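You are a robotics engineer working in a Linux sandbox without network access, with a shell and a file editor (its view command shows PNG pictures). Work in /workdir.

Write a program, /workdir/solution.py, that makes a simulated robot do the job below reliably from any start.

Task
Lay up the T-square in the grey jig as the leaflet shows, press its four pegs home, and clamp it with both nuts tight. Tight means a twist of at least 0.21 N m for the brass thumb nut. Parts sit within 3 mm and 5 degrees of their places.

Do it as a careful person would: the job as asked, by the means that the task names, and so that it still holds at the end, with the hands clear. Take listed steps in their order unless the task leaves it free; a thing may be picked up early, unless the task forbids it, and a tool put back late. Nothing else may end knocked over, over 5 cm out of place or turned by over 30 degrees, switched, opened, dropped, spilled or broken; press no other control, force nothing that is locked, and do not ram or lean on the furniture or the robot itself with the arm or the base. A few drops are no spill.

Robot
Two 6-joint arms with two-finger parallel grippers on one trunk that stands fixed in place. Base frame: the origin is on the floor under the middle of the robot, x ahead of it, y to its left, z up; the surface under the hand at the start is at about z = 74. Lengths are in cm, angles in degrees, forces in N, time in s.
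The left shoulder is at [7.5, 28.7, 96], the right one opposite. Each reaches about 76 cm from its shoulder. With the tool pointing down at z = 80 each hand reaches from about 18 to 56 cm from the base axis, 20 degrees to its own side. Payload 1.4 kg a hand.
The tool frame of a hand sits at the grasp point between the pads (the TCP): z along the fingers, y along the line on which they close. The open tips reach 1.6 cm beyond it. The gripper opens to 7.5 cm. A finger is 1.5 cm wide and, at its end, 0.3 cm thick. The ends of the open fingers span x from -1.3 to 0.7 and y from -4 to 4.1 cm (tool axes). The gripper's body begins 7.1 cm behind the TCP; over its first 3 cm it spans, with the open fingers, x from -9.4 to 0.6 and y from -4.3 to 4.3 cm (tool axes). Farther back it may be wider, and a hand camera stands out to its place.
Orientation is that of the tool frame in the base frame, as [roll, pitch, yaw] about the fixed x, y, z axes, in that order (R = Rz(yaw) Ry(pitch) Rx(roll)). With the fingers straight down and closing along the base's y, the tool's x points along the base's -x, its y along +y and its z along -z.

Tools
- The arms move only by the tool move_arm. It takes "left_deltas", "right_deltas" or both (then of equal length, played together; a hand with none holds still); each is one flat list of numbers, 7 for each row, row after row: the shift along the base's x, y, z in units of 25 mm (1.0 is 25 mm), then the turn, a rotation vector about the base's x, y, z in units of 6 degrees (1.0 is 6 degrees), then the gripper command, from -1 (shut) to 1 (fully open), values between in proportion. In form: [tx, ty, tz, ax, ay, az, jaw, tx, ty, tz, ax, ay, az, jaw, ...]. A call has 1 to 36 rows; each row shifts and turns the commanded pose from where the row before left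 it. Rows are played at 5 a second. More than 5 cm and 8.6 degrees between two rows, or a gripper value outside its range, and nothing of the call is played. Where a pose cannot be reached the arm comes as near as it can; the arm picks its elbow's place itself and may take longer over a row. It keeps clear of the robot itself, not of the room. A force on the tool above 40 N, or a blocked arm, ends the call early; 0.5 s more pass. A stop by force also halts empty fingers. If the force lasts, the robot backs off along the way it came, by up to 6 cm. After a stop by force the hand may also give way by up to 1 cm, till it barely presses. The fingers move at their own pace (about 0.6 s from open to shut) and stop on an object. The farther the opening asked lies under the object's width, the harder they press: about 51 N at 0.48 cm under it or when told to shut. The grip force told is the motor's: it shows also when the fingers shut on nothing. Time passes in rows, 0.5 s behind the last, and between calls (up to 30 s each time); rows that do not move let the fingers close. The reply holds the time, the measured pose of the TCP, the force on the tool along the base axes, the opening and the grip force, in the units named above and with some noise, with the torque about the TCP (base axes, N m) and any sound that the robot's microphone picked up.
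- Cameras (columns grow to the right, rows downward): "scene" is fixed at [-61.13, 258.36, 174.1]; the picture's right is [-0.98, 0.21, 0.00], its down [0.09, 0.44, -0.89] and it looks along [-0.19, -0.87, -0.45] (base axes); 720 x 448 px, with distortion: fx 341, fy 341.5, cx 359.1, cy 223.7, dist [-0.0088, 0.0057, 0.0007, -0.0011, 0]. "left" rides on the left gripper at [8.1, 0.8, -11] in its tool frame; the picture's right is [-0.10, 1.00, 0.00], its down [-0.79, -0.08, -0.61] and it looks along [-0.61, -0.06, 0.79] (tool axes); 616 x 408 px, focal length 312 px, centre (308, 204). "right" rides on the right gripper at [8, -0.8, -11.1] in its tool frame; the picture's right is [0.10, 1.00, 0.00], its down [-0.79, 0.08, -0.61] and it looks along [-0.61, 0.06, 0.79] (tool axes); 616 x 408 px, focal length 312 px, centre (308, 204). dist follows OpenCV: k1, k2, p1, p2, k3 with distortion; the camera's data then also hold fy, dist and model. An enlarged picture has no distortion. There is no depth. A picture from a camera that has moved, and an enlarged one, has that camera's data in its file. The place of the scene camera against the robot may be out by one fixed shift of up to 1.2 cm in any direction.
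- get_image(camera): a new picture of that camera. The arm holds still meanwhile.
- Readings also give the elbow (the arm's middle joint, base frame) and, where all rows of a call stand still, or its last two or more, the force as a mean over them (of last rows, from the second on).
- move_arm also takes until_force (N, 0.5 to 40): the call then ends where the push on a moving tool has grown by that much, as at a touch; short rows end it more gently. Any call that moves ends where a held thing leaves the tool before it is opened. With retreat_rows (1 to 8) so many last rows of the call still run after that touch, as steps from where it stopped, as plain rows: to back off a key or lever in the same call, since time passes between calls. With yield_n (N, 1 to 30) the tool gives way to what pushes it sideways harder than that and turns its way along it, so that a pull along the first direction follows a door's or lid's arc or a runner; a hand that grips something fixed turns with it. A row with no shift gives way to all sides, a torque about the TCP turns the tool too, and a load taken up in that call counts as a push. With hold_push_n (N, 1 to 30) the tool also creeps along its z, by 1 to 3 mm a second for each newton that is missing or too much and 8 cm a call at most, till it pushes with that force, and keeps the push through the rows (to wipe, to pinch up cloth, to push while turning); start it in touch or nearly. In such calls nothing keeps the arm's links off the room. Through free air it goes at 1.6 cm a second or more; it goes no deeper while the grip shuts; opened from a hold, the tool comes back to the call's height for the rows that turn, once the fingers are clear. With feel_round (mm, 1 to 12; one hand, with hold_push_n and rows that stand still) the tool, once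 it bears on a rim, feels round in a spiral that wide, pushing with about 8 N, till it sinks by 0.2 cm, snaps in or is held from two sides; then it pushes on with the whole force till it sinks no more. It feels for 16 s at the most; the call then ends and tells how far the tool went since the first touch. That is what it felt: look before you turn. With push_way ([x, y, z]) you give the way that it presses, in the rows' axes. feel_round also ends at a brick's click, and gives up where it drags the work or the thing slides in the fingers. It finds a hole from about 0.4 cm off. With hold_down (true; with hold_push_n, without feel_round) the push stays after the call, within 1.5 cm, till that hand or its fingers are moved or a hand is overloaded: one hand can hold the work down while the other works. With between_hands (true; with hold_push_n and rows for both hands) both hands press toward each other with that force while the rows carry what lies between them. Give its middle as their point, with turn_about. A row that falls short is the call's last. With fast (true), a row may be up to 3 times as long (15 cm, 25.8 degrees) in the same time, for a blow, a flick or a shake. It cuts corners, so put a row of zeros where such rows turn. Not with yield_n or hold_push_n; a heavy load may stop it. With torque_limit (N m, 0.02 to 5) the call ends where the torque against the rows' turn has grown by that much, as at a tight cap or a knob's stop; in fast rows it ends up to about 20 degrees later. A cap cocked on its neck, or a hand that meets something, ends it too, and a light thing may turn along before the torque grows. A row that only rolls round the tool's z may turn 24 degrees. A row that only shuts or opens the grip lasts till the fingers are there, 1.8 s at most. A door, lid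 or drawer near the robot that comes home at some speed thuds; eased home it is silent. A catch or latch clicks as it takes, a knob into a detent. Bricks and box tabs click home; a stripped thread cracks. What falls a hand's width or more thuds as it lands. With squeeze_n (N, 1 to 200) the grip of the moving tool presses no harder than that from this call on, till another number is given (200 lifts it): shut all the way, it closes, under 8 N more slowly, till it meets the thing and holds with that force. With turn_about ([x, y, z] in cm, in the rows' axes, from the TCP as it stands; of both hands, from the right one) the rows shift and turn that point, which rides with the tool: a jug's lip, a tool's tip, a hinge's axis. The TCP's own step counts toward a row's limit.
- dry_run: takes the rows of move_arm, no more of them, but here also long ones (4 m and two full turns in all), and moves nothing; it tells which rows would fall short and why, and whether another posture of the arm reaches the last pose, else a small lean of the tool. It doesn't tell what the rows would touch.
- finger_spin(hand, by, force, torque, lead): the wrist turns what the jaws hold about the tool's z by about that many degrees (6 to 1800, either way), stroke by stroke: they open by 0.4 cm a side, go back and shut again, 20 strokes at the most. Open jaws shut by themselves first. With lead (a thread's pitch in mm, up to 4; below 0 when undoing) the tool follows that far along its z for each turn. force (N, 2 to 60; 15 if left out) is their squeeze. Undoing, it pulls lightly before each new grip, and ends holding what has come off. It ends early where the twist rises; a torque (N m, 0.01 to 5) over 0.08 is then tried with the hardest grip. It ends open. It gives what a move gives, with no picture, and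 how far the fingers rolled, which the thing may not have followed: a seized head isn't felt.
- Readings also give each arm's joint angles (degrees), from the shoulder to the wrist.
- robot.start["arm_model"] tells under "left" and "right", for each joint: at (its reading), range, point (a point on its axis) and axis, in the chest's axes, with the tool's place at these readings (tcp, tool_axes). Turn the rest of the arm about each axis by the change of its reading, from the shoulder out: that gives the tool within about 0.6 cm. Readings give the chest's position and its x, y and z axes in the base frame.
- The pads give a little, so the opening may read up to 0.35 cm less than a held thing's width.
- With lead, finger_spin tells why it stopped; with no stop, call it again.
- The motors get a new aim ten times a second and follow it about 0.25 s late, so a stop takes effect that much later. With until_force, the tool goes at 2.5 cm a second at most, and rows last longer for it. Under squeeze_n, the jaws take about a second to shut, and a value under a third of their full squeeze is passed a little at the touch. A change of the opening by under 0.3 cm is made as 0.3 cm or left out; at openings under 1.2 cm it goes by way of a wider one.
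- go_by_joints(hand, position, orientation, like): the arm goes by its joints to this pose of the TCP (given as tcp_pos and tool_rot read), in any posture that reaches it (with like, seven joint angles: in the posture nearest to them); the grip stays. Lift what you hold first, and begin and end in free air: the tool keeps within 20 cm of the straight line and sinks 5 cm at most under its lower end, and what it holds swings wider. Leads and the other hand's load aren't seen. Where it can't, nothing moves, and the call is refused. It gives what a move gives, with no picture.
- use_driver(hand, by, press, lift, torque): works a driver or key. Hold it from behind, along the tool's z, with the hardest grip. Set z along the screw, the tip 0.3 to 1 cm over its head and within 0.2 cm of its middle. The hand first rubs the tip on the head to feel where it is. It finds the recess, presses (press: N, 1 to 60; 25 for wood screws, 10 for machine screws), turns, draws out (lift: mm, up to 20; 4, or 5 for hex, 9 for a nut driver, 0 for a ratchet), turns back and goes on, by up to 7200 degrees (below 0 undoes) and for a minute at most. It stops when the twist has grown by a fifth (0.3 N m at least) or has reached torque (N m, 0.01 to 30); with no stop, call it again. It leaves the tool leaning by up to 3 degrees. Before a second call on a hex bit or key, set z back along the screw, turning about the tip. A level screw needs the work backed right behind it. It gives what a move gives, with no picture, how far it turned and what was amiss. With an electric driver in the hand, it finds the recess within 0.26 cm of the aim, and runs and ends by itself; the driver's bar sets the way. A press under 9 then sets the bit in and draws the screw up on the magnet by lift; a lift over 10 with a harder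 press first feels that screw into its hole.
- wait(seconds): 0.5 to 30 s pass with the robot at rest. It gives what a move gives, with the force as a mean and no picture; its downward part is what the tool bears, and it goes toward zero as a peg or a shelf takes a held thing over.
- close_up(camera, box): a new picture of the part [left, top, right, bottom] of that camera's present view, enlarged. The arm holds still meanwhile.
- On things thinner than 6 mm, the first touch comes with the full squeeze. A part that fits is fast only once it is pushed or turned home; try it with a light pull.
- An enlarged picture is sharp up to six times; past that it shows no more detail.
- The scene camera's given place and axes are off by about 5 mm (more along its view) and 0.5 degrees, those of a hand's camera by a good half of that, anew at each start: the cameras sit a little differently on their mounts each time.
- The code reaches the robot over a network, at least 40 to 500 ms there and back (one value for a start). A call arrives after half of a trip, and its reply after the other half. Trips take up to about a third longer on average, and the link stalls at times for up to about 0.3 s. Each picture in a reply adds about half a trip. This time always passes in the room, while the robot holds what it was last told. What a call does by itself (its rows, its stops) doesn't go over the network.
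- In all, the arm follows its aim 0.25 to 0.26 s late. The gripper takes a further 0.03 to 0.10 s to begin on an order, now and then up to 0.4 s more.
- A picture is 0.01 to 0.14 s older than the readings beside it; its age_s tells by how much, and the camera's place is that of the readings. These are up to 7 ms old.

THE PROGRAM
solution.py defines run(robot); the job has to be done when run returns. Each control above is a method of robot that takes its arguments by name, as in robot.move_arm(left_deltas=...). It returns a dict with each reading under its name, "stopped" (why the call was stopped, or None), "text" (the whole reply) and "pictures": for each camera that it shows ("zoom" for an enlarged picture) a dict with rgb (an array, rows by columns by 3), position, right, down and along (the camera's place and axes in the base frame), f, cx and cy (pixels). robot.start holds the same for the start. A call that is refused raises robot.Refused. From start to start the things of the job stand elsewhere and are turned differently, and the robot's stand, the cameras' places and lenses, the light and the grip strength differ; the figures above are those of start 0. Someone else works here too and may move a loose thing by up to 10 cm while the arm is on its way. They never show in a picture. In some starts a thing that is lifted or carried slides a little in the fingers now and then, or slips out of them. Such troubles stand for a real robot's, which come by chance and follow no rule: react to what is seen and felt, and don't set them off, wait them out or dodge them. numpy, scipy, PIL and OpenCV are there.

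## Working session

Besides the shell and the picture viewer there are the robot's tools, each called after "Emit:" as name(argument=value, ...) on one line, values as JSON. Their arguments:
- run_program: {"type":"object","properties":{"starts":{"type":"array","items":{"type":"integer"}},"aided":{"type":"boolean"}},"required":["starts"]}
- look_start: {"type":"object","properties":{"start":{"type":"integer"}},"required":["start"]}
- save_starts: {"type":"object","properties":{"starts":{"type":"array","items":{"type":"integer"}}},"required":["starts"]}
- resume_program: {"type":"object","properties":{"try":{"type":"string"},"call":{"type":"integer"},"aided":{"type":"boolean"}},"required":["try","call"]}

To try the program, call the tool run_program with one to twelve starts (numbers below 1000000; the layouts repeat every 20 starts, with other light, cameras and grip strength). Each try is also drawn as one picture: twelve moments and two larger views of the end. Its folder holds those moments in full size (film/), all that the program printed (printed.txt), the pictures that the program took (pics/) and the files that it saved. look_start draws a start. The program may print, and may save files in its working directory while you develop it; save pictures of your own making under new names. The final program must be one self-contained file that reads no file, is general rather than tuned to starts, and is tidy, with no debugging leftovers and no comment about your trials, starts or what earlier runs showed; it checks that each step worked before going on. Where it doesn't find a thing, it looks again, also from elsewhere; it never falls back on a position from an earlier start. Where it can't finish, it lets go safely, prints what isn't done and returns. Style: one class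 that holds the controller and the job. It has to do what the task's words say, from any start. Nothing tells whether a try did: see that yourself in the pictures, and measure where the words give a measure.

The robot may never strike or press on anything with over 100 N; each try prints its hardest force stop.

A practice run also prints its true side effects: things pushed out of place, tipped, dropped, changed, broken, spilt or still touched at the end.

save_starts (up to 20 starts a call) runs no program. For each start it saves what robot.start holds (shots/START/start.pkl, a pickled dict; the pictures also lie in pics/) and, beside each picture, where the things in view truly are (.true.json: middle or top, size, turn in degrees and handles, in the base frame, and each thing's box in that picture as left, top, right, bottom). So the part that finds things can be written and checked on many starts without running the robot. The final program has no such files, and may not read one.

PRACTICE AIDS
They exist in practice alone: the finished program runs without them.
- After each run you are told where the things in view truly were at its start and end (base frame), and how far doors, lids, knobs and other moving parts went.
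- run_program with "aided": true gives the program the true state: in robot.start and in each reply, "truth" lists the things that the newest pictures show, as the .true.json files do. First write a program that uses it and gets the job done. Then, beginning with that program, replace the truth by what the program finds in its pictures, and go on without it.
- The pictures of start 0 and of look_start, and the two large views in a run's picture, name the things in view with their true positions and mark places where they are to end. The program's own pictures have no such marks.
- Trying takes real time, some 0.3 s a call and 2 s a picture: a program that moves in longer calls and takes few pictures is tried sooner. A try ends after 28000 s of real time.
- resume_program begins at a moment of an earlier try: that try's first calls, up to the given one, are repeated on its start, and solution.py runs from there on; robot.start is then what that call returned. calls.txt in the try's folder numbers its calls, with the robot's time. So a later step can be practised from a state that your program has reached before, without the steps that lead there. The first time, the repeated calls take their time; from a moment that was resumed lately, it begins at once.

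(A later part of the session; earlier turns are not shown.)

```bash
cd /workdir; cat src/d_*.py src/e_*.py
```

```text
# ---------------------------------------------------------------- arms

BAND = np.array([0.34, 0.5, 0.92, 0.68, 0.6, 0.58])         # lag at which friction lets a joint go
BAND_GROWTH = np.array([0, 0.02, 0, 0.028, 0.023, 0])       # more of it for each cm of level leverage
SCATTER = np.array([0.09, 0.16, 0.27, 0.2, 0.13, 0.11])     # how unevenly a joint comes to rest
STIFFNESS = np.array([80, 80, 80, 11, 11, 11]) * np.pi / 180    # N m per degree of lag
RUN_UP = np.array([0.5, 0.6, 0.7, 0.7, 0.7, 0.7])
ELBOW_STRAIGHT = 18
SHOULDER, ELBOW = 1, 2


def make_arm(model, chest):
    """The chain of one arm's six moving joints."""
    joints = [i for i, (low, high) in enumerate(model["range"]) if high > low]
    limits = np.array(model["range"], float)[joints]
    limits[ELBOW, 0] = ELBOW_STRAIGHT
    axes = Rotation.from_matrix(np.array(model["tool_axes"]).T).as_matrix()
    return Record(joints=joints, limits=limits, zero=np.array(model["at"])[joints],
                  points=np.array(model["point"])[joints] + chest, axes=unit(np.array(model["axis"])[joints]),
                  tool=pose(np.add(model["tcp"], chest), axes))


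def forward(arm, angles):
    """The tool's pose, and its shift and turn per radian of each joint."""
    chain, points, axes = np.eye(4), [], []
    for point, axis, angle in zip(arm.points, arm.axes, np.radians(angles - arm.zero)):
        points.append(chain[:3, :3] @ point + chain[:3, 3])
        axes.append(chain[:3, :3] @ axis)
        spin = cv2.Rodrigues(axis * angle)[0]
        chain = chain @ pose(point - spin @ point, spin)
    tool = chain @ arm.tool
    return tool, np.vstack([np.cross(axes, tool[:3, 3] - points).T, np.transpose(axes)])


def friction(arm, angles):
    """How far each joint trails its aim while it moves."""
    return BAND + BAND_GROWTH * np.abs(forward(arm, angles)[1][2])


def bearing(arm, place):
    """The direction from the shoulder to a place."""
    return np.degrees(np.arctan2(place[1] - arm.points[0, 1], place[0] - arm.points[0, 0]))


def inverse(arm, goal, angles=None):
    """Joint angles for a tool pose, and the room (degrees) left to the nearest joint limit."""
    if angles is None:
        angles = np.array([bearing(arm, goal[:3, 3]) * arm.axes[0, 2], 50, 60, 60, 90, 0])
    weight = np.array([1, 1, 1, 10, 10, 10])
    for _ in range(30):
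        tool, rates = forward(arm, angles)
        error, rates = gap(goal, tool) * weight, rates * weight[:, None]
        if norm(error) < 0.002:
            break
        step = np.degrees(np.linalg.solve(rates.T @ rates + 0.3 * np.eye(6), rates.T @ error))
        angles = angles + step * min(1, 20 / np.abs(step).max())
        angles[ELBOW] = max(angles[ELBOW], ELBOW_STRAIGHT - 3)
    room = np.minimum(angles - arm.limits[:, 0], arm.limits[:, 1] - angles).min()
    return angles, room if norm(error) < 0.02 else min(room, 0) - norm(error)


def between(start, goal, step=2.0, angle=6.0):
    """Evenly spaced poses along the straight way to goal, the start left out."""
    way = gap(goal, start)
    count = int(max(1, np.ceil(norm(way[:3]) / step), np.ceil(np.degrees(norm(way[3:])) / angle)))
    return [pose(start[:3, 3] + t * way[:3], twist(t * way)[:3, :3] @ start[:3, :3])
            for t in np.arange(1, count + 1) / count]



# ---------------------------------------------------------------- the job

# Survey poses: x, y to the hand's own side, z, heading, tilt.
SURVEY = [(52, 27, 96, 0, 16), (43, 18, 95, 0, 7), (54, 9, 90, -10, 32), (44, 12, 92, -65, 10), (42, 3, 89, 15, 8)]
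# For each kind of part: the finger tips' height over its underside, and their places along it, best first.
GRIPS = {"dark cheek": (0.15, [-3.5, 2.5, -4.2, 3.2]), "red cheek": (0.04, [-3.0, 2.2, -3.8, 3.0]),
         "filler": (0.04, [-0.2, -0.9, 0.5]), "bar": (0.25, [-0.5, -3.0]), "peg": (2.0, [-0.25]), "nut": (0.5, [-0.3]),
         "stem": (0.05, [-13.0])}
AROUND = grid((-2, 2), (-2.5, 2.5), (-1.5, 1.5))    # what an enlarged view takes in round a point
STEM_SEAT = flat(0, HEAD + 1.9 - 14, 3.55, 90)
FREE_RUN = (NUT_START - NUT_HOME) / PITCH * 360     # degrees that take a nut from its start to the bar
TIGHT = 0.45                                        # N m read at the wrist, whose friction takes up to 0.15
SEEN = 0.56                                         # share of a part's edges that a picture must show
TRIES = 5


class TSquareJob:
    """The controller for the two soft arms, and the job that they do."""

    def __init__(self, robot):
        self.robot, self.reply, self.heard = robot, robot.start, ""
        self.hands = [Record(side=side, arm=make_arm(robot.start["arm_model"][side], robot.start["chest position"]),
                             jaw=1.0, held=None, grip=None, offsets=np.zeros(6), base=np.eye(4), mount=None, aside=sign)
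                      for side, sign in (("left", 1), ("right", -1))]
        self.read(robot.start)
        for hand in self.hands:
            hand.aim, hand.sent = hand.angles.copy(), hand.reading
        self.jig = Record(kind="jig", shape=jig_shape(), pose=None, home=None, lost=False)
        self.floor = TABLE + BOARD
        self.parts, self.fixtures, self.surveys = [], [], 0

    # ------------------------------------------------------------ the controller

    def read(self, reply):
        """Takes over the readings; the finely read tool pose sharpens the joint angles."""
        self.reply = reply
        self.heard += str(reply.get("heard", ""))
        for hand in self.hands:
            axes = Rotation.from_euler("xyz", reply[hand.side + "_tool_rot"], degrees=True).as_matrix()
            hand.reading = pose(reply[hand.side + "_tcp_pos"], axes)
            angles = np.array(reply[hand.side + "_joint angles"])[hand.arm.joints]
            tool, rates = forward(hand.arm, angles)
            weight = np.array([80, 80, 80, 1400, 1400, 1400])
            rates = np.vstack([rates * weight[:, None], 1600 * np.eye(6)])
            error = np.r_[gap(hand.reading, tool) * weight, np.zeros(6)]
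            hand.angles = angles + np.degrees(np.linalg.lstsq(rates, error, rcond=None)[0])
            hand.width = reply[hand.side + "_grip_width"]
            hand.force, hand.torque = np.array(reply[hand.side + "_wrist_force"]), np.array(reply[hand.side + "_torque"])
            if hand.held:
                hand.held.pose = self.tool(hand) @ hand.grip

    def other(self, hand):
        return self.hands[hand is self.hands[0]]

    def tool(self, hand, angles=None):
        """Where the tool truly is at these motor angles."""
        return hand.base @ forward(hand.arm, (hand.angles if angles is None else angles) + hand.offsets)[0]

    def solve(self, hand, goal, near=None):
        angles, room = inverse(hand.arm, inv(hand.base) @ goal, None if near is None else near + hand.offsets)
        angles = angles - hand.offsets
        return angles, min(room, (angles - hand.arm.limits[:, 0]).min(), (hand.arm.limits[:, 1] - angles).min())

    def play(self, *plans, hold=1, **options):
        """Sends each hand, given as (hand, aims), through its aims for the joints, one for each row.

        Returns whether a torque limit among the options ended the move.
        """
        sheets, pace = {}, 3 if options.get("fast") else 1
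        for hand, aims in plans:
            rows = []
            for aim in aims:
                hand.aim = np.clip(aim, *(hand.arm.limits.T + [[0.5], [-0.5]]))
                for goal in between(hand.sent, forward(hand.arm, hand.aim)[0], 4.8 * pace, 8.4 * pace):
                    way, hand.sent = gap(goal, hand.sent), goal
                    rows.append([*way[:3] / 2.5, *np.degrees(way[3:]) / 6, hand.jaw])
            sheets[hand.side] = rows, [0] * 6 + [hand.jaw]
        count = max(len(rows) for rows, _ in sheets.values()) + hold
        for first in range(0, count, 36):
            self.read(self.robot.move_arm(**options, **{
                side + "_deltas": np.ravel((rows + [still] * count)[:count][first:first + 36]).tolist()
                for side, (rows, still) in sheets.items()}))
            reason = self.reply["stopped"] or any("reach" in key for key in self.reply) and "a row fell short"
            if reason:
                for hand, _ in plans:
                    hand.aim, hand.sent = hand.angles, hand.reading
                    self.anchor(hand, hand.angles)
                if "torque_limit" in options and "torque" in reason:
                    return True
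                raise RuntimeError(f"a move ended early: {reason}")
        return False

    def anchor(self, hand, aim):
        """Ties the robot's commanded pose, which creeps over many calls, to an aim where the hand stands."""
        aim = np.clip(aim, *(hand.arm.limits.T + [[0.5], [-0.5]]))
        goal = forward(hand.arm, aim)[0]
        with contextlib.suppress(self.robot.Refused):
            self.read(self.robot.go_by_joints(
                hand=hand.side, position=goal[:3, 3].tolist(), like=list(self.reply[hand.side + "_joint angles"]),
                orientation=Rotation.from_matrix(goal[:3, :3]).as_euler("xyz", degrees=True).tolist()))
            hand.aim, hand.sent = aim, goal

    def lead(self, hand, path, force=None):
        """Aims that draw the joints along a path against their friction, and that push with force."""
        steps = np.clip(np.diff([hand.angles, *path], axis=0) / 0.08, -1, 1)
        aims = path + steps * [friction(hand.arm, angles) for angles in path]
        if force is not None:
            aims += [self.effort(hand, angles, force) for angles in path]
        return list(aims)

    def effort(self, hand, angles, force, torque=(0, 0, 0)):
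        """How far the aims must lie ahead of the joints for the tool to give a force and a torque."""
        return forward(hand.arm, angles + hand.offsets)[1].T @ np.r_[force / 100, torque] / STIFFNESS

    def trace(self, hand, goals, step=2.0, start=None):
        """The joint angles along straight ways through these tool poses."""
        path = [hand.angles if start is None else start]
        for goal in goals:
            for point in between(self.tool(hand, path[-1]), goal, step):
                angles, room = self.solve(hand, point, path[-1])
                if room < -6:
                    raise RuntimeError(f"the {hand.side} hand cannot get to {point[:3, 3].round(1)}")
                path.append(angles)
        return np.array(path[1:])

    def travel(self, hand, *goals, step=2.0, force=None):
        """Moves along straight ways, to within a few millimetres."""
        self.play((hand, self.lead(hand, self.trace(hand, goals, step), force)), hold=2)

    def relax(self, *hands):
        self.play(*[(hand, [hand.angles]) for hand in hands], hold=0)

    def settle(self, hand, want, rates, within):
        """Brings the joints to the wanted angles as finely as friction allows.

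        rates turns the joints' errors into lengths that matter. A joint stops unevenly but then
        stays put, so each try backs off and runs up only those joints that promise the best result.
        """
        rising = forward(hand.arm, want)[1][2]
        run_up = np.r_[1, -np.sign(rising[1:3]), -1, 1, 1]
        lag = np.outer((-1, 1), friction(hand.arm, want))
        for attempt in range(10):
            error = rates @ (want - hand.angles)
            if norm(error) < within * (1 + 0.08 * attempt):
                return
            choices = []
            for used in grid(*[(0, 1)] * 6)[1:]:
                some = rates * used
                step = np.linalg.solve(some.T @ some + 1e-4 * np.eye(6), some.T @ error)
                choices.append((norm(error - some @ step) ** 2 + 0.25 * norm(some * SCATTER) ** 2, used, step))
            _, used, step = min(choices, key=lambda choice: choice[0])
            way = np.where(np.abs(step) > 1.0, np.sign(step), run_up)
            ahead, behind = np.where(way > 0, lag[::-1], lag)
            target, rest = hand.angles + step, hand.angles + step + lag.mean(0)
            back = np.where(used & (np.abs(step) <= 1.0), target - way * RUN_UP + behind, rest - step)
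            forth = np.where(used, target + ahead, rest)
            still = np.where(used, 0, hand.aim - rest) * (np.abs(hand.aim - rest) < 0.3 * BAND)
            self.play((hand, [aim + still for aim in (back, back, forth, forth, forth, rest)]), hold=0)
            lag[(way > 0).astype(int), np.arange(6)] += used * 0.4 * np.clip(target - hand.angles, -0.6, 0.6)

    def leverage(self, hand, angles, points, weights=(1, 1, 1), turns=3.0):
        """How far points that ride on the tool go, and how far it turns, per degree of each joint."""
        rates = forward(hand.arm, angles + hand.offsets)[1] * np.pi / 180
        arms = np.asarray(points) - self.tool(hand, angles)[:3, 3]
        moves = [(rates[:3] + np.cross(rates[3:].T, arm).T) * np.c_[list(weights)] / len(arms) ** 0.5 for arm in arms]
        return np.vstack(moves + [turns * rates[3:]])

    def set_jaw(self, width, *hands, squeeze=200):
        for hand in hands:
            hand.jaw = float(np.clip(width / 3.75 - 1, -1, 1))
        self.play(*[(hand, []) for hand in hands], hold=2, squeeze_n=squeeze)

    # ------------------------------------------------------------ looking

    def gripper(self, hand):
        return Record(shape=gripper_shape(round(hand.width, 2)), pose=self.tool(hand), blur=0.2)

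    def look(self, hand, *details):
        """A shot from the hand's camera, with an enlarged view of each set of points in details."""
        picture = self.robot.get_image(camera=hand.side)["pictures"][hand.side]
        shot = Record(camera=self.tool(hand) @ hand.mount, views=[make_view(picture)], hand=hand,
                      angles=hand.angles.copy(), gripper=self.gripper(hand))
        for points in details:
            self.enlarge(shot, points)
        return shot

    def enlarge(self, shot, points):
        whole = shot.views[0]
        frame = np.array(whole.image.shape[1::-1])
        where = np.clip(pixels(whole, apply(inv(shot.camera), points)), 0, frame)
        size = frame * np.clip(((np.ptp(where, axis=0) + 16) / frame).max(), 1 / 5, 1 / 1.6)
        corner = np.clip((where.min(0) + where.max(0) - size) / 2, 0, frame - size)
        box = np.r_[corner, corner + size].round().astype(int).tolist()
        shot.views.append(make_view(self.robot.close_up(camera=shot.hand.side, box=box)["pictures"]["zoom"]))

    def find_mount(self, hand):
        """Measures how the camera sits on the hand, from the fingers in its picture."""
        picture = self.robot.start["pictures"][hand.side]
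        hand.mount = inv(hand.reading) @ camera_of(picture)
        shot = Record(camera=self.tool(hand) @ hand.mount, views=[make_view(picture)], hand=hand)
        fingers = Record(shape=finger_edges(hand.width), pose=self.tool(hand))
        tips = [apply(fingers.pose, grid((-3, 1), a * hand.width / 2 + span(0.8, 0.8), (-1.5, 1.8))) for a in (1, -1)]
        for points in tips:
            self.enlarge(shot, points)
        whole = Record(camera=shot.camera, views=shot.views[:1])
        field = edge_field(whole.views[0], np.zeros(whole.views[0].image.shape[:2], bool), 1.5)
        shifts = grid(span(0.8, 0.05), span(0.8, 0.05), [0]) @ shot.camera[:3, :3].T
        move = shift(*shifts[scan(whole, whole.views[0], field, *outline(fingers, shot.camera[:3, 3]), shifts).argmax()])
        for looks, reaches in ((whole, (4, 3, 3, 2, 2, 1.5)), (shot, (2, 1.5, 1.5, 1, 1))):
            move, met, _ = align([looks], [fingers], [], shot.camera, (0.25, 0.25, 0.25, 0.35, 0.35, 0.35), reaches, move)
        if met > 0.4:
            hand.mount = inv(fingers.pose) @ inv(move) @ shot.camera
```

```bash
cd /workdir; sed -n 199,400p src/e_*.py | head -5; cat src/f_*.py src/g_*.py
```

```text
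    def spot_jig(self, shot):
        """The jig's pose as this shot alone shows it and its covariance, or None."""
        fits = []
        for rough in jig_by_colour(shot, [shot.gripper], self.floor):
            move, met, spread = align([shot], [Record(shape=self.jig.shape, pose=rough)], [shot.gripper], rough,
                                      (1, 1, 1, 4, 4, 4), (5, 4, 4, 3, 3, 2, 2, 1.5, 1.5, 1, 1))
            if met > 0.55 and np.trace(spread[:3, :3]) < 0.15 ** 2 and lean_of(move @ rough) < 14:
                fits.append((met, move @ rough, spread))
        return max(fits, key=lambda fit: fit[0])[1:] if fits else None

    def calibrate(self, sightings):
        """Finds the joints' offsets that make all sightings of the jig agree, and the jig's pose."""
        mounts = [hand.mount for hand in self.hands]
        seen = [(shot, inv(shot.camera) @ found, inv(np.linalg.cholesky(spread + np.diag([0.1] * 3 + [0.003] * 3) ** 2)))
                for shot, found, spread in sightings]
        expected = np.tile([2, 2, 2, 3, 3, 4] + [0.3, 0.3, 0.5] + [0.006] * 3, 2)

        def misfit(values):
            self.jig.pose = flat(values[0], values[1], self.floor, values[2])
            for hand, mount, own in zip(self.hands, mounts, values[3:].reshape(2, -1)):
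                hand.offsets, hand.base, hand.mount = own[:6], shift(*own[6:9]), twist(np.r_[0, 0, 0, own[9:]]) @ mount
            errors = [weight @ untwist(inv(self.jig.pose) @ self.tool(shot.hand, shot.angles) @ shot.hand.mount @ jig)
                      for shot, jig, weight in seen]
            return np.concatenate(errors + [values[3:] / expected])

        first = sightings[0][1]
        start = np.r_[first[:2, 3], yaw_of(first), np.zeros(24)]
        return misfit(least_squares(misfit, start, x_scale=np.r_[1, 1, 1, expected], loss="soft_l1", f_scale=2).x)

    def survey(self):
        """Looks the work place over with both hands, finds the jig and calibrates the arms on it."""
        shots, sightings, elsewhere = [], [], shift(*np.array([-1, 2.5, 1]) * (0, 1, -1, 2)[self.surveys % 4])
        self.surveys += 1
        for hand in self.hands:
            hand.jaw = -1.0
            for x, y, z, heading, tilt in SURVEY:
                self.travel(hand, elsewhere @ pointing((x, y * hand.aside - 6, z), heading * hand.aside, tilt), step=3)
                shots.append(self.look(hand))
                found = self.spot_jig(shots[-1])
                if found:
                    sightings.append((shots[-1], *found))
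            self.travel(hand, pointing((36, 30 * hand.aside, 96), 0, 5), step=3)
        if any(sum(shot.hand is hand for shot, _, _ in sightings) < 2 for hand in self.hands):
            raise RuntimeError("the jig was not found")
        self.calibrate(sightings)
        for shot in shots:
            shot.gripper.pose = self.tool(shot.hand, shot.angles)
            shot.camera = shot.gripper.pose @ shot.hand.mount
        return shots

    def find_things(self):
        """Finds the jig and then the loose parts, the big ones first."""
        self.parts, self.fixtures = [], []
        shots, area = self.survey(), ((36, 82), (-54, 46))
        self.jig.home = self.jig.pose
        for kinds in (["stem"], ["bar"], ["dark cheek", "red cheek"], ["filler"] * 2, ["nut"] * 2, ["peg"] * 4):
            parts = [make_part(kind) for kind in kinds]
            if kinds[0] == "peg":
                found = search_pegs(shots, self.scene(), self.floor, area, len(parts))
            else:
                found = search(shots, self.scene(), parts[0], shift(z=self.floor + BATTEN * (kinds[0] != "nut")), area, len(parts))
            if found[-1][0] < (0.9 if kinds[0] == "peg" else 0.62):
                raise RuntimeError(f"a {kinds[0]} was not found")
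            if "red cheek" in kinds:
                found.sort(key=lambda one: redness(shots, apply(one[1], grid(span(6, 1), (-1, 1), [0.8]))))
            for part, (_, where) in zip(parts, found):
                part.pose = where
                if part.kind == "peg":
                    self.fixtures.append(Record(kind="socket", shape=socket_shape(), pose=where))
            self.parts += parts

    # ------------------------------------------------------------ following things

    def scene(self):
        return [self.jig] * (self.jig.pose is not None) + self.parts + self.fixtures

    def put_jig(self, where):
        self.jig.pose = where
        for part in self.parts:
            if part.seat is not None:
                part.pose = where @ part.seat

    def track(self, shots, things, pivot, spread, shifts):
        """The share of their edges that is met, and the move that takes things to where the shots show them.

        The first shot is searched through these shifts, which are given in the pivot's frame.
        """
        shot, view, grippers = shots[0], shots[0].views[0], [self.gripper(hand) for hand in self.hands]
        others = self.scene() + grippers
        points, along = map(np.vstack, zip(*[outline(thing, shot.camera[:3, 3], others) for thing in things]))
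        seen = in_frame(view, pixels(view, apply(inv(shot.camera), points)))
        if seen.sum() < 10:
            return 0, np.eye(4)
        shifts = shifts @ pivot[:3, :3].T
        field = edge_field(view, cover(shot, view, [shot.gripper]), 1.5)
        merit = scan(shot, view, field, *thin(points[seen], along[seen], 250), shifts)
        merit = merit * (1 - 0.15 * (norm(shifts, axis=1) / (norm(shifts, axis=1).max() + 1e-9)) ** 2)
        lands = pixels(view, apply(inv(shot.camera), thin(points[seen], along[seen], 9)[0] + shifts[:, None]))
        coarse = [Record(camera=one.camera, views=one.views[:1]) for one in shots]
        best = 0, np.eye(4)
        for rank in range(5):
            peak = merit.argmax() if rank else norm(shifts, axis=1).argmin()
            merit[norm(lands - lands[peak], axis=2).max(1) < (4 if rank else 2)] = -1
            for rounds in ((3, 2.5, 2, 2), (7, 6, 5, 4, 4, 3, 3, 2, 2))[:1 + (rank in (1, 2))]:
                move = align(coarse, things, others, pivot, spread, rounds, shift(*shifts[peak]))[0]
                move, met, _ = align(shots, things, others, pivot, spread, (2, 1.5, 1.5, 1, 1), move)
                if met > best[0] + 0.01:
                    best = met, move
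            if rank and best[0] > 0.86:
                break
        return best

    def jig_move(self, shot):
        """The move that takes the jig, with what lies in it, to where the shot shows it."""
        things = [self.jig] + [part for part in self.parts if part.seat is not None]
        met, move = self.track([shot], things, self.jig.pose @ shift(0, HEAD / 2, BED), (0.7, 0.7, 0.4, 0.6, 0.6, 2),
                               grid(span(1.2, 0.1), span(1.2, 0.1), [0]))
        self.jig.lost = met < 0.5
        if self.jig.lost:
            raise RuntimeError("the jig is not where it was")
        return move

    def see_jig(self, shot):
        self.put_jig(self.jig_move(shot) @ self.jig.pose)

    def side_view(self, hand, part):
        """A shot of a part from the watching hand, its camera corrected by the jig in the picture."""
        shot = self.look(hand, box_of(part, 2.5))
        shot.camera = inv(self.jig_move(shot)) @ shot.camera
        return shot

    def see_loose(self, shot, part, reach, rise=0.25):
        """Finds a part within reach of where it is expected, and by about rise above or below."""
        spread = 0.7, 0.7, rise, 2 * rise, 2 * rise, 3
        met, move = self.track([shot], [part], part.pose, spread, grid(span(reach, 0.1), span(reach, 0.1), [0]))
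        part.lost = met < SEEN
        if part.lost:
            raise RuntimeError(f"the {part.kind} is not where it was")
        part.pose = move @ part.pose

    def see_height(self, shot, part):
        """How far a peg or a nut in the jig stands above its seat."""
        met, move = self.track([shot], [part], part.pose, (0.03, 0.03, 1, 0.3, 0.3, 8), grid([0], [0], span(1.3, 0.03)))
        if met < 0.5:
            raise RuntimeError(f"the {part.kind} is not at its place")
        return (move @ part.pose - part.pose)[2, 3]

    def see_held(self, hand, *shots):
        """Measures how the held part sits in the fingers, where it may have slid or tipped."""
        part, pivot = hand.held, self.tool(hand) @ shift(0.4, 0, 1.2)
        for reach, tip in [(0.7, 0)] + [(1.4, tip) for tip in (0, 6, -6, 12, -12, 20, -20)]:
            part.pose = pivot @ turn(Y, tip) @ inv(pivot) @ self.tool(hand) @ hand.grip
            met, move = self.track(shots, [part], pivot, (0.3, 0.06, 0.3, 0.5, 2, 0.5),
                                   grid(span(reach, 0.07), [0], span(reach, 0.07)))
            part.lost = met < SEEN
            if not part.lost:
                part.pose = move @ part.pose
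                hand.grip = inv(self.tool(hand)) @ part.pose
                return
        part.pose = self.tool(hand) @ hand.grip
        raise RuntimeError(f"the {part.kind} is not as it was in the fingers")

    def see_work(self, hand, marks, watcher=None):
        """Measures the jig and the held part against each other, most finely round the part's marks."""
        shot = self.look(hand, *[apply(hand.held.pose, mark + AROUND) for mark in marks])
        self.see_jig(shot)
        self.see_held(hand, *[self.side_view(watcher, hand.held)] if watcher else [], shot)

    # ------------------------------------------------------------ moving things

    def clearance(self, tool, width, things, load=()):
        """How far a hand with this opening, and its load, keep from things and from the board."""
        movers = [Record(shape=gripper_shape(round(width, 1), True), pose=tool), *load]
        lowest = min(apply(mover.pose, corners)[:, 2].min() for mover in movers for corners, _ in mover.shape.solids)
        return min([lowest - self.floor + 0.6] + [apart(mover, thing) for mover in movers for thing in things])

    def raised(self, hand, angles, height):
        """These joint angles with the tool lifted by about so much, by the shoulder alone."""
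        return angles + np.eye(6)[SHOULDER] * np.degrees(height / forward(hand.arm, angles)[1][2, SHOULDER])

    def rise(self, hand, height, step=1.0):
        """Lifts the tool straight up or, near the limits of the joints, by the shoulder alone."""
        goal = shift(z=height) @ self.tool(hand)
        if self.solve(hand, goal, hand.angles)[1] > 8:
            return self.travel(hand, goal, step=step)
        path = np.linspace(hand.angles, self.raised(hand, hand.angles, height), int(height / step) + 2)
        self.play((hand, self.lead(hand, path[1:])), hold=2)

    def route(self, hand, goal):
        """Goes up, across and down to a tool pose, as low as the things on the way allow."""
        last, room = self.solve(hand, goal)
        if room < -6:
            raise RuntimeError(f"the {hand.side} hand cannot get to {goal[:3, 3].round(1)}")
        here, things = self.tool(hand), [thing for thing in self.scene() if thing is not hand.held]
        things += [self.gripper(other) for other in self.hands if other is not hand]
        width = max(hand.width, 3.75 * (hand.jaw + 1))
        for height in min(here[2, 3], goal[2, 3]) + np.arange(0, 20, 1.0):
            corners = [self.raised(hand, angles, max(height - end[2, 3], 0)) for angles, end in ((hand.angles, here), (last, goal))]
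            count = max(norm((goal - here)[:3, 3]) / 2.5, np.abs(corners[1] - corners[0]).max() / 6)
            across = np.linspace(*corners, int(count) + 2)
            tools = (self.tool(hand, angles) for angles in across)
            if all(self.clearance(tool, width, things, [placed(hand.held, tool @ hand.grip)] if hand.held else []) > 1.3
                   for tool in tools):
                break
        up, down = (np.linspace(a, b, int(np.ceil(np.abs(b - a).max() / 2)) + 1)[1:]
                    for a, b in ((hand.angles, corners[0]), (corners[1], last)))
        aims = self.lead(hand, np.vstack([up, across[1:], down]))
        for corner in (len(aims) - len(down), len(up)):
            aims[corner:corner] = aims[corner - 1:corner]
        self.play((hand, aims), hold=2)
        self.anchor(hand, hand.aim)

    def stand(self, hand, where):
        if norm((where - self.tool(hand))[:3, 3]) > 3:
            self.route(hand, where)

    def park(self, hand):
        self.stand(hand, pointing((36, 30 * hand.aside, 94), 0, 5))

    def watch(self, hand, place):
        """Puts a hand where its camera sees a place in the jig from its own side, out of the other's way."""
        hand.jaw = 1.0
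        self.stand(hand, pointing(apply(self.jig.pose, place), -65 * hand.aside, 36) @ shift(5, 0, -24))

    def slide_jig(self, goal):
        """Slides the jig over the board, holding it by the fences at its head and at its tail."""
        holds = tipped((-7.9, HEAD, 2.5), 0, 5), tipped((0, TAIL - 0.6, 2.5), 90, 14)
        for hand, hold in zip(self.hands, holds):
            hand.jaw = 1.0
            self.route(hand, shift(z=4) @ self.jig.pose @ hold)
            self.see_jig(self.look(hand))
            self.travel(hand, self.jig.pose @ hold, step=1)
        self.set_jaw(0, *self.hands)
        if any(abs(hand.width - 5.4) > 0.5 for hand in self.hands):
            raise RuntimeError("the jig's fences are not in the fingers")
        move = levelled(goal) @ inv(levelled(self.jig.pose))
        move[2, 3] = 0
        ends = [move @ self.tool(hand) for hand in self.hands]
        for pull in (3, 4, 5, 6):
            misses = [(end - self.tool(hand))[:3, 3] * (1, 1, 0) for hand, end in zip(self.hands, ends)]
            if norm(misses, axis=1).max() < 0.5:
                break
            plans = [(hand, self.lead(hand, self.trace(hand, [end], norm(miss) / 12 + 0.01), pull * miss / max(norm(miss), 0.5)))
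                     for hand, end, miss in zip(self.hands, ends, misses)]
            self.play(*plans, hold=2)
        self.relax(*self.hands)
        self.set_jaw(7.5, *self.hands)
        self.put_jig(move @ self.jig.pose)
        for hand in self.hands[::-1]:
            self.rise(hand, 6, 2)
        self.see_jig(self.look(self.hands[0]))
        if norm(gap(goal, self.jig.pose)[:2]) > 1.2:
            raise RuntimeError("the jig did not slide all the way")

    def ease(self, hand, part, where, grip, opening):
        """How comfortable a grip is with the part at this pose: one at best, below zero if unfit."""
        tool = where @ grip
        if abs(wrap(yaw_of(tool @ turn(Y, 180)) - bearing(hand.arm, tool[:3, 3]))) > 112:
            return -9
        angles, room = self.solve(hand, tool)
        room = min(room / 15, (angles[ELBOW] - ELBOW_STRAIGHT) / 36, 1)
        if room < 0:
            return room
        return room * min(self.clearance(tool, opening, [thing for thing in self.scene() if thing.shape is not part.shape]) / 0.5, 1)

    def best_turn(self, hand, part, where, grip, gape):
        """The ease of a grip, and the part's pose, for the best of the turns at which it looks the same."""
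        turns = [where @ turn(Z, yaw) for yaw in np.arange(0, 360, part.period)]
        return max(((self.ease(hand, part, one, grip, part.size[1] + gape), one) for one in turns), key=lambda one: one[0])

    def choose_grip(self, part, seat):
        """The merit, hand, grip and turned pose of the part that serve best where it lies and at its seat."""
        low, spots = GRIPS[part.kind]
        choices = []
        for hand in self.hands:
            for spot, tilt in grid(spots, np.arange(2, 42, 4)):
                grip = tipped((spot, 0, low), 0, tilt)
                lying, where = self.best_turn(hand, part, part.pose, grip, 1.8)
                seated = self.best_turn(hand, part, self.jig.pose @ seat, grip, 0.8)[0] if lying > 0 else lying
                merit = 0.85 * min(lying, seated) + 0.15 * max(lying, seated) - 0.002 * tilt - 0.02 * spots.index(spot)
                choices.append((merit, hand, grip, where))
        return max(choices, key=lambda choice: choice[0])

    def steepest(self, hand, place, heading, offset=shift(-0.66, 0, -1.6), room=10):
        """The steepest tool pose, by offset from a place, that leaves the joints so many degrees of room."""
        tools = [pointing(place, heading, tilt) @ offset for tilt in range(10, 56)]
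        return next((tool for tool in tools if self.solve(hand, tool)[1] > room), tools[-1])

    def views(self, hand, place, *details):
        """Shots of a place from above, from one side after another."""
        self.park(self.other(hand))
        for aside in (0, -35, 35):
            self.route(hand, self.steepest(hand, place, bearing(hand.arm, place) + aside, shift(5, 0, -18)))
            yield self.look(hand, *details)

    def second_looks(self, hand, place, *details):
        """A shot from where the hand is, and then others from above."""
        yield self.look(hand, *details)
        yield from self.views(hand, place, *details)

    def nearest_hand(self, place):
        return min(self.hands, key=lambda hand: norm(hand.arm.points[0] - place))

    def see_lying(self, shot, part, roughs):
        """The merit and pose of the best fit of a part near these rough poses, flat or propped up at a side or an end."""
        view, tip, fits = shot.views[0], np.degrees(BATTEN / part.size[0]), [(0, roughs[0])]
        field = edge_field(view, cover(shot, view, [shot.gripper]), 1.0)
        for (roll, pitch), rough in itertools.product([(0, 0), (0, tip), (0, -tip), (25, 0), (-25, 0)], roughs):
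            part.pose = rough @ turn(X, roll) @ turn(Y, pitch)
            met, move = self.track([shot], [part], part.pose, (1, 1, 0.4, 0.6 + abs(roll) / 5, 0.6 + abs(pitch), 3),
                                   grid(span(1.2, 0.15), span(1.2, 0.15), [0]))
            part.pose = move @ part.pose
            if met > SEEN:
                fits.append((agreement(shot, field, part, self.scene() + [shot.gripper]) - 0.003 * lean_of(part.pose), part.pose))
        return max(fits, key=lambda fit: fit[0])

    def seek(self, part):
        """Looks for a part round the place where it should be, until one look is sure or two agree."""
        others, expected, shots, guesses = [thing for thing in self.scene() if thing is not part], part.pose, [], []
        planes = [flat(*expected[:2, 3], self.floor + level) for level in (0.2, BATTEN + 0.2)]
        if 1 < lean_of(expected) < 20 and expected[2, 3] < self.floor + BATTEN + 0.2:
            planes.append(expected)
        area = np.outer((1, 1), (-1, 1)) * (12 + part.size[0] / 2)
        for shot in self.views(self.nearest_hand(expected[:3, 3]), expected[:3, 3]):
            shots.append(shot)
            finds = sorted((search(shots, others, part, plane, area, 1)[0] for plane in planes), key=lambda one: -one[0])
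            merit, where = self.see_lying(shot, part, [where for merit, where in finds if merit > finds[0][0] - 0.15])
            part.lost = merit < (0.33 if any(norm((where - guess)[:3, 3]) < 1 for guess in guesses) else 0.47)
            part.pose = expected if part.lost else where
            if not part.lost:
                return
            guesses += [where] * int(merit > 0.33)
        raise RuntimeError(f"the {part.kind} was not found")

    def seek_jig(self):
        middle = self.jig.pose[:3, 3]
        for shot in self.views(next((hand for hand in self.hands if hand.held), self.hands[0]), middle):
            found = self.spot_jig(shot)
            if found:
                self.put_jig(found[0])
                return self.see_jig(shot)
        raise RuntimeError("the jig was not found")

    def press(self, hand, goal, force, step=0.35):
        """Goes slowly to a tool pose, and there builds up a push."""
        path = self.trace(hand, [goal], step)
        aims = self.lead(hand, path)
        self.play((hand, aims + [aims[-1] + self.effort(hand, path[-1], force * share) for share in np.linspace(0, 1, 5)]))

    def grasp(self, hand, part, goal):
        """Brings the open fingers from close by to a tool pose, and shuts them on a part."""
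        want = self.solve(hand, goal, hand.angles)[0]
        self.settle(hand, want, self.leverage(hand, want, apply(goal, [(0, 0, 1.6)]), (0.6, 0.6, 1), 2), 0.08)
        askew = untwist(inv(self.tool(hand)) @ goal)
        self.set_jaw(0, hand)
        part.lost = not -0.5 < hand.width - part.size[1] < 0.3
        if part.lost:
            raise RuntimeError(f"the {part.kind} is not between the fingers")
        return askew

    def pick(self, hand, part, grip):
        """Takes a part up, with the tool at this pose in the part's frame."""
        hand.jaw = (part.size[1] + 1.8) / 3.75 - 1
        self.route(hand, shift(z=3.5) @ part.pose @ grip)
        self.see_loose(self.look(hand, box_of(part, 1.5)), part, 1.8)
        self.travel(hand, shift(z=0.2) @ part.pose @ grip, step=0.8)
        self.see_loose(self.look(hand, apply(self.tool(hand), grid((-3, 3), (-3, 3), [1.6]))), part, 0.4)
        askew = self.grasp(hand, part, part.pose @ grip)
        hand.held, hand.grip, part.home = part, twist(askew * (1, 0, 1, 0, 1, 0)) @ inv(grip), part.pose
        self.rise(hand, 2.5, 0.6)
        self.see_held(hand, self.look(hand))

    def line_up(self, hand, entry, marks, within, watcher=None):
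        """Hovers where the shoulder alone, going down, takes the held part to a pose in the jig.

        marks are the points of the part that have to meet their guides. Returns the shoulder's way.
        """
        for attempt in range(6):
            want = self.solve(hand, self.jig.pose @ entry @ inv(hand.grip))[0]
            rates = self.leverage(hand, want, apply(self.jig.pose @ entry, marks))
            arc = rates[:, SHOULDER]
            way = arc @ rates @ (want - hand.angles) / (arc @ arc)
            rates = rates - 0.88 * np.outer(arc, arc @ rates) / (arc @ arc)
            want = self.raised(hand, want, 1.0)
            miss = norm(rates @ (want - hand.angles))
            if attempt == 5 or attempt > 1 and miss < within + 0.015 * attempt:
                return way
            if attempt == 0:
                self.route(hand, shift(z=0.9) @ self.tool(hand, want))
            else:
                self.settle(hand, want, rates, within)
            self.see_work(hand, marks, watcher)

    def dip(self, hand, way, depth):
        """Turns the shoulder alone by way, and on till the tool should be lower by depth."""
        goal = self.raised(hand, hand.angles + way * np.eye(6)[SHOULDER], -depth)
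        self.play((hand, self.lead(hand, np.linspace(hand.angles, goal, 9)[1:])), hold=2)

    def release(self, hand):
        self.relax(hand)
        hand.held = None
        self.set_jaw(hand.width + 0.9, hand)
        self.rise(hand, 3)

    def put_back(self, hand):
        """Lays the held part down where it was taken from."""
        part, goal = hand.held, hand.held.home @ inv(hand.grip)
        self.route(hand, shift(z=2.5) @ goal)
        self.press(hand, goal, -2 * Z)
        self.release(hand)
        part.pose = part.home

    def shove(self, hand, start, way):
        """Sets the shut finger tips down at a tool pose and pushes them along a level way and back."""
        hand.jaw = -1.0
        self.route(hand, shift(z=3) @ start)
        self.travel(hand, start, step=0.8)
        self.travel(hand, shift(*way) @ start, step=0.3)
        self.travel(hand, shift(*-0.8 * unit(way)) @ self.tool(hand), step=0.4)
        self.rise(hand, 4)
```

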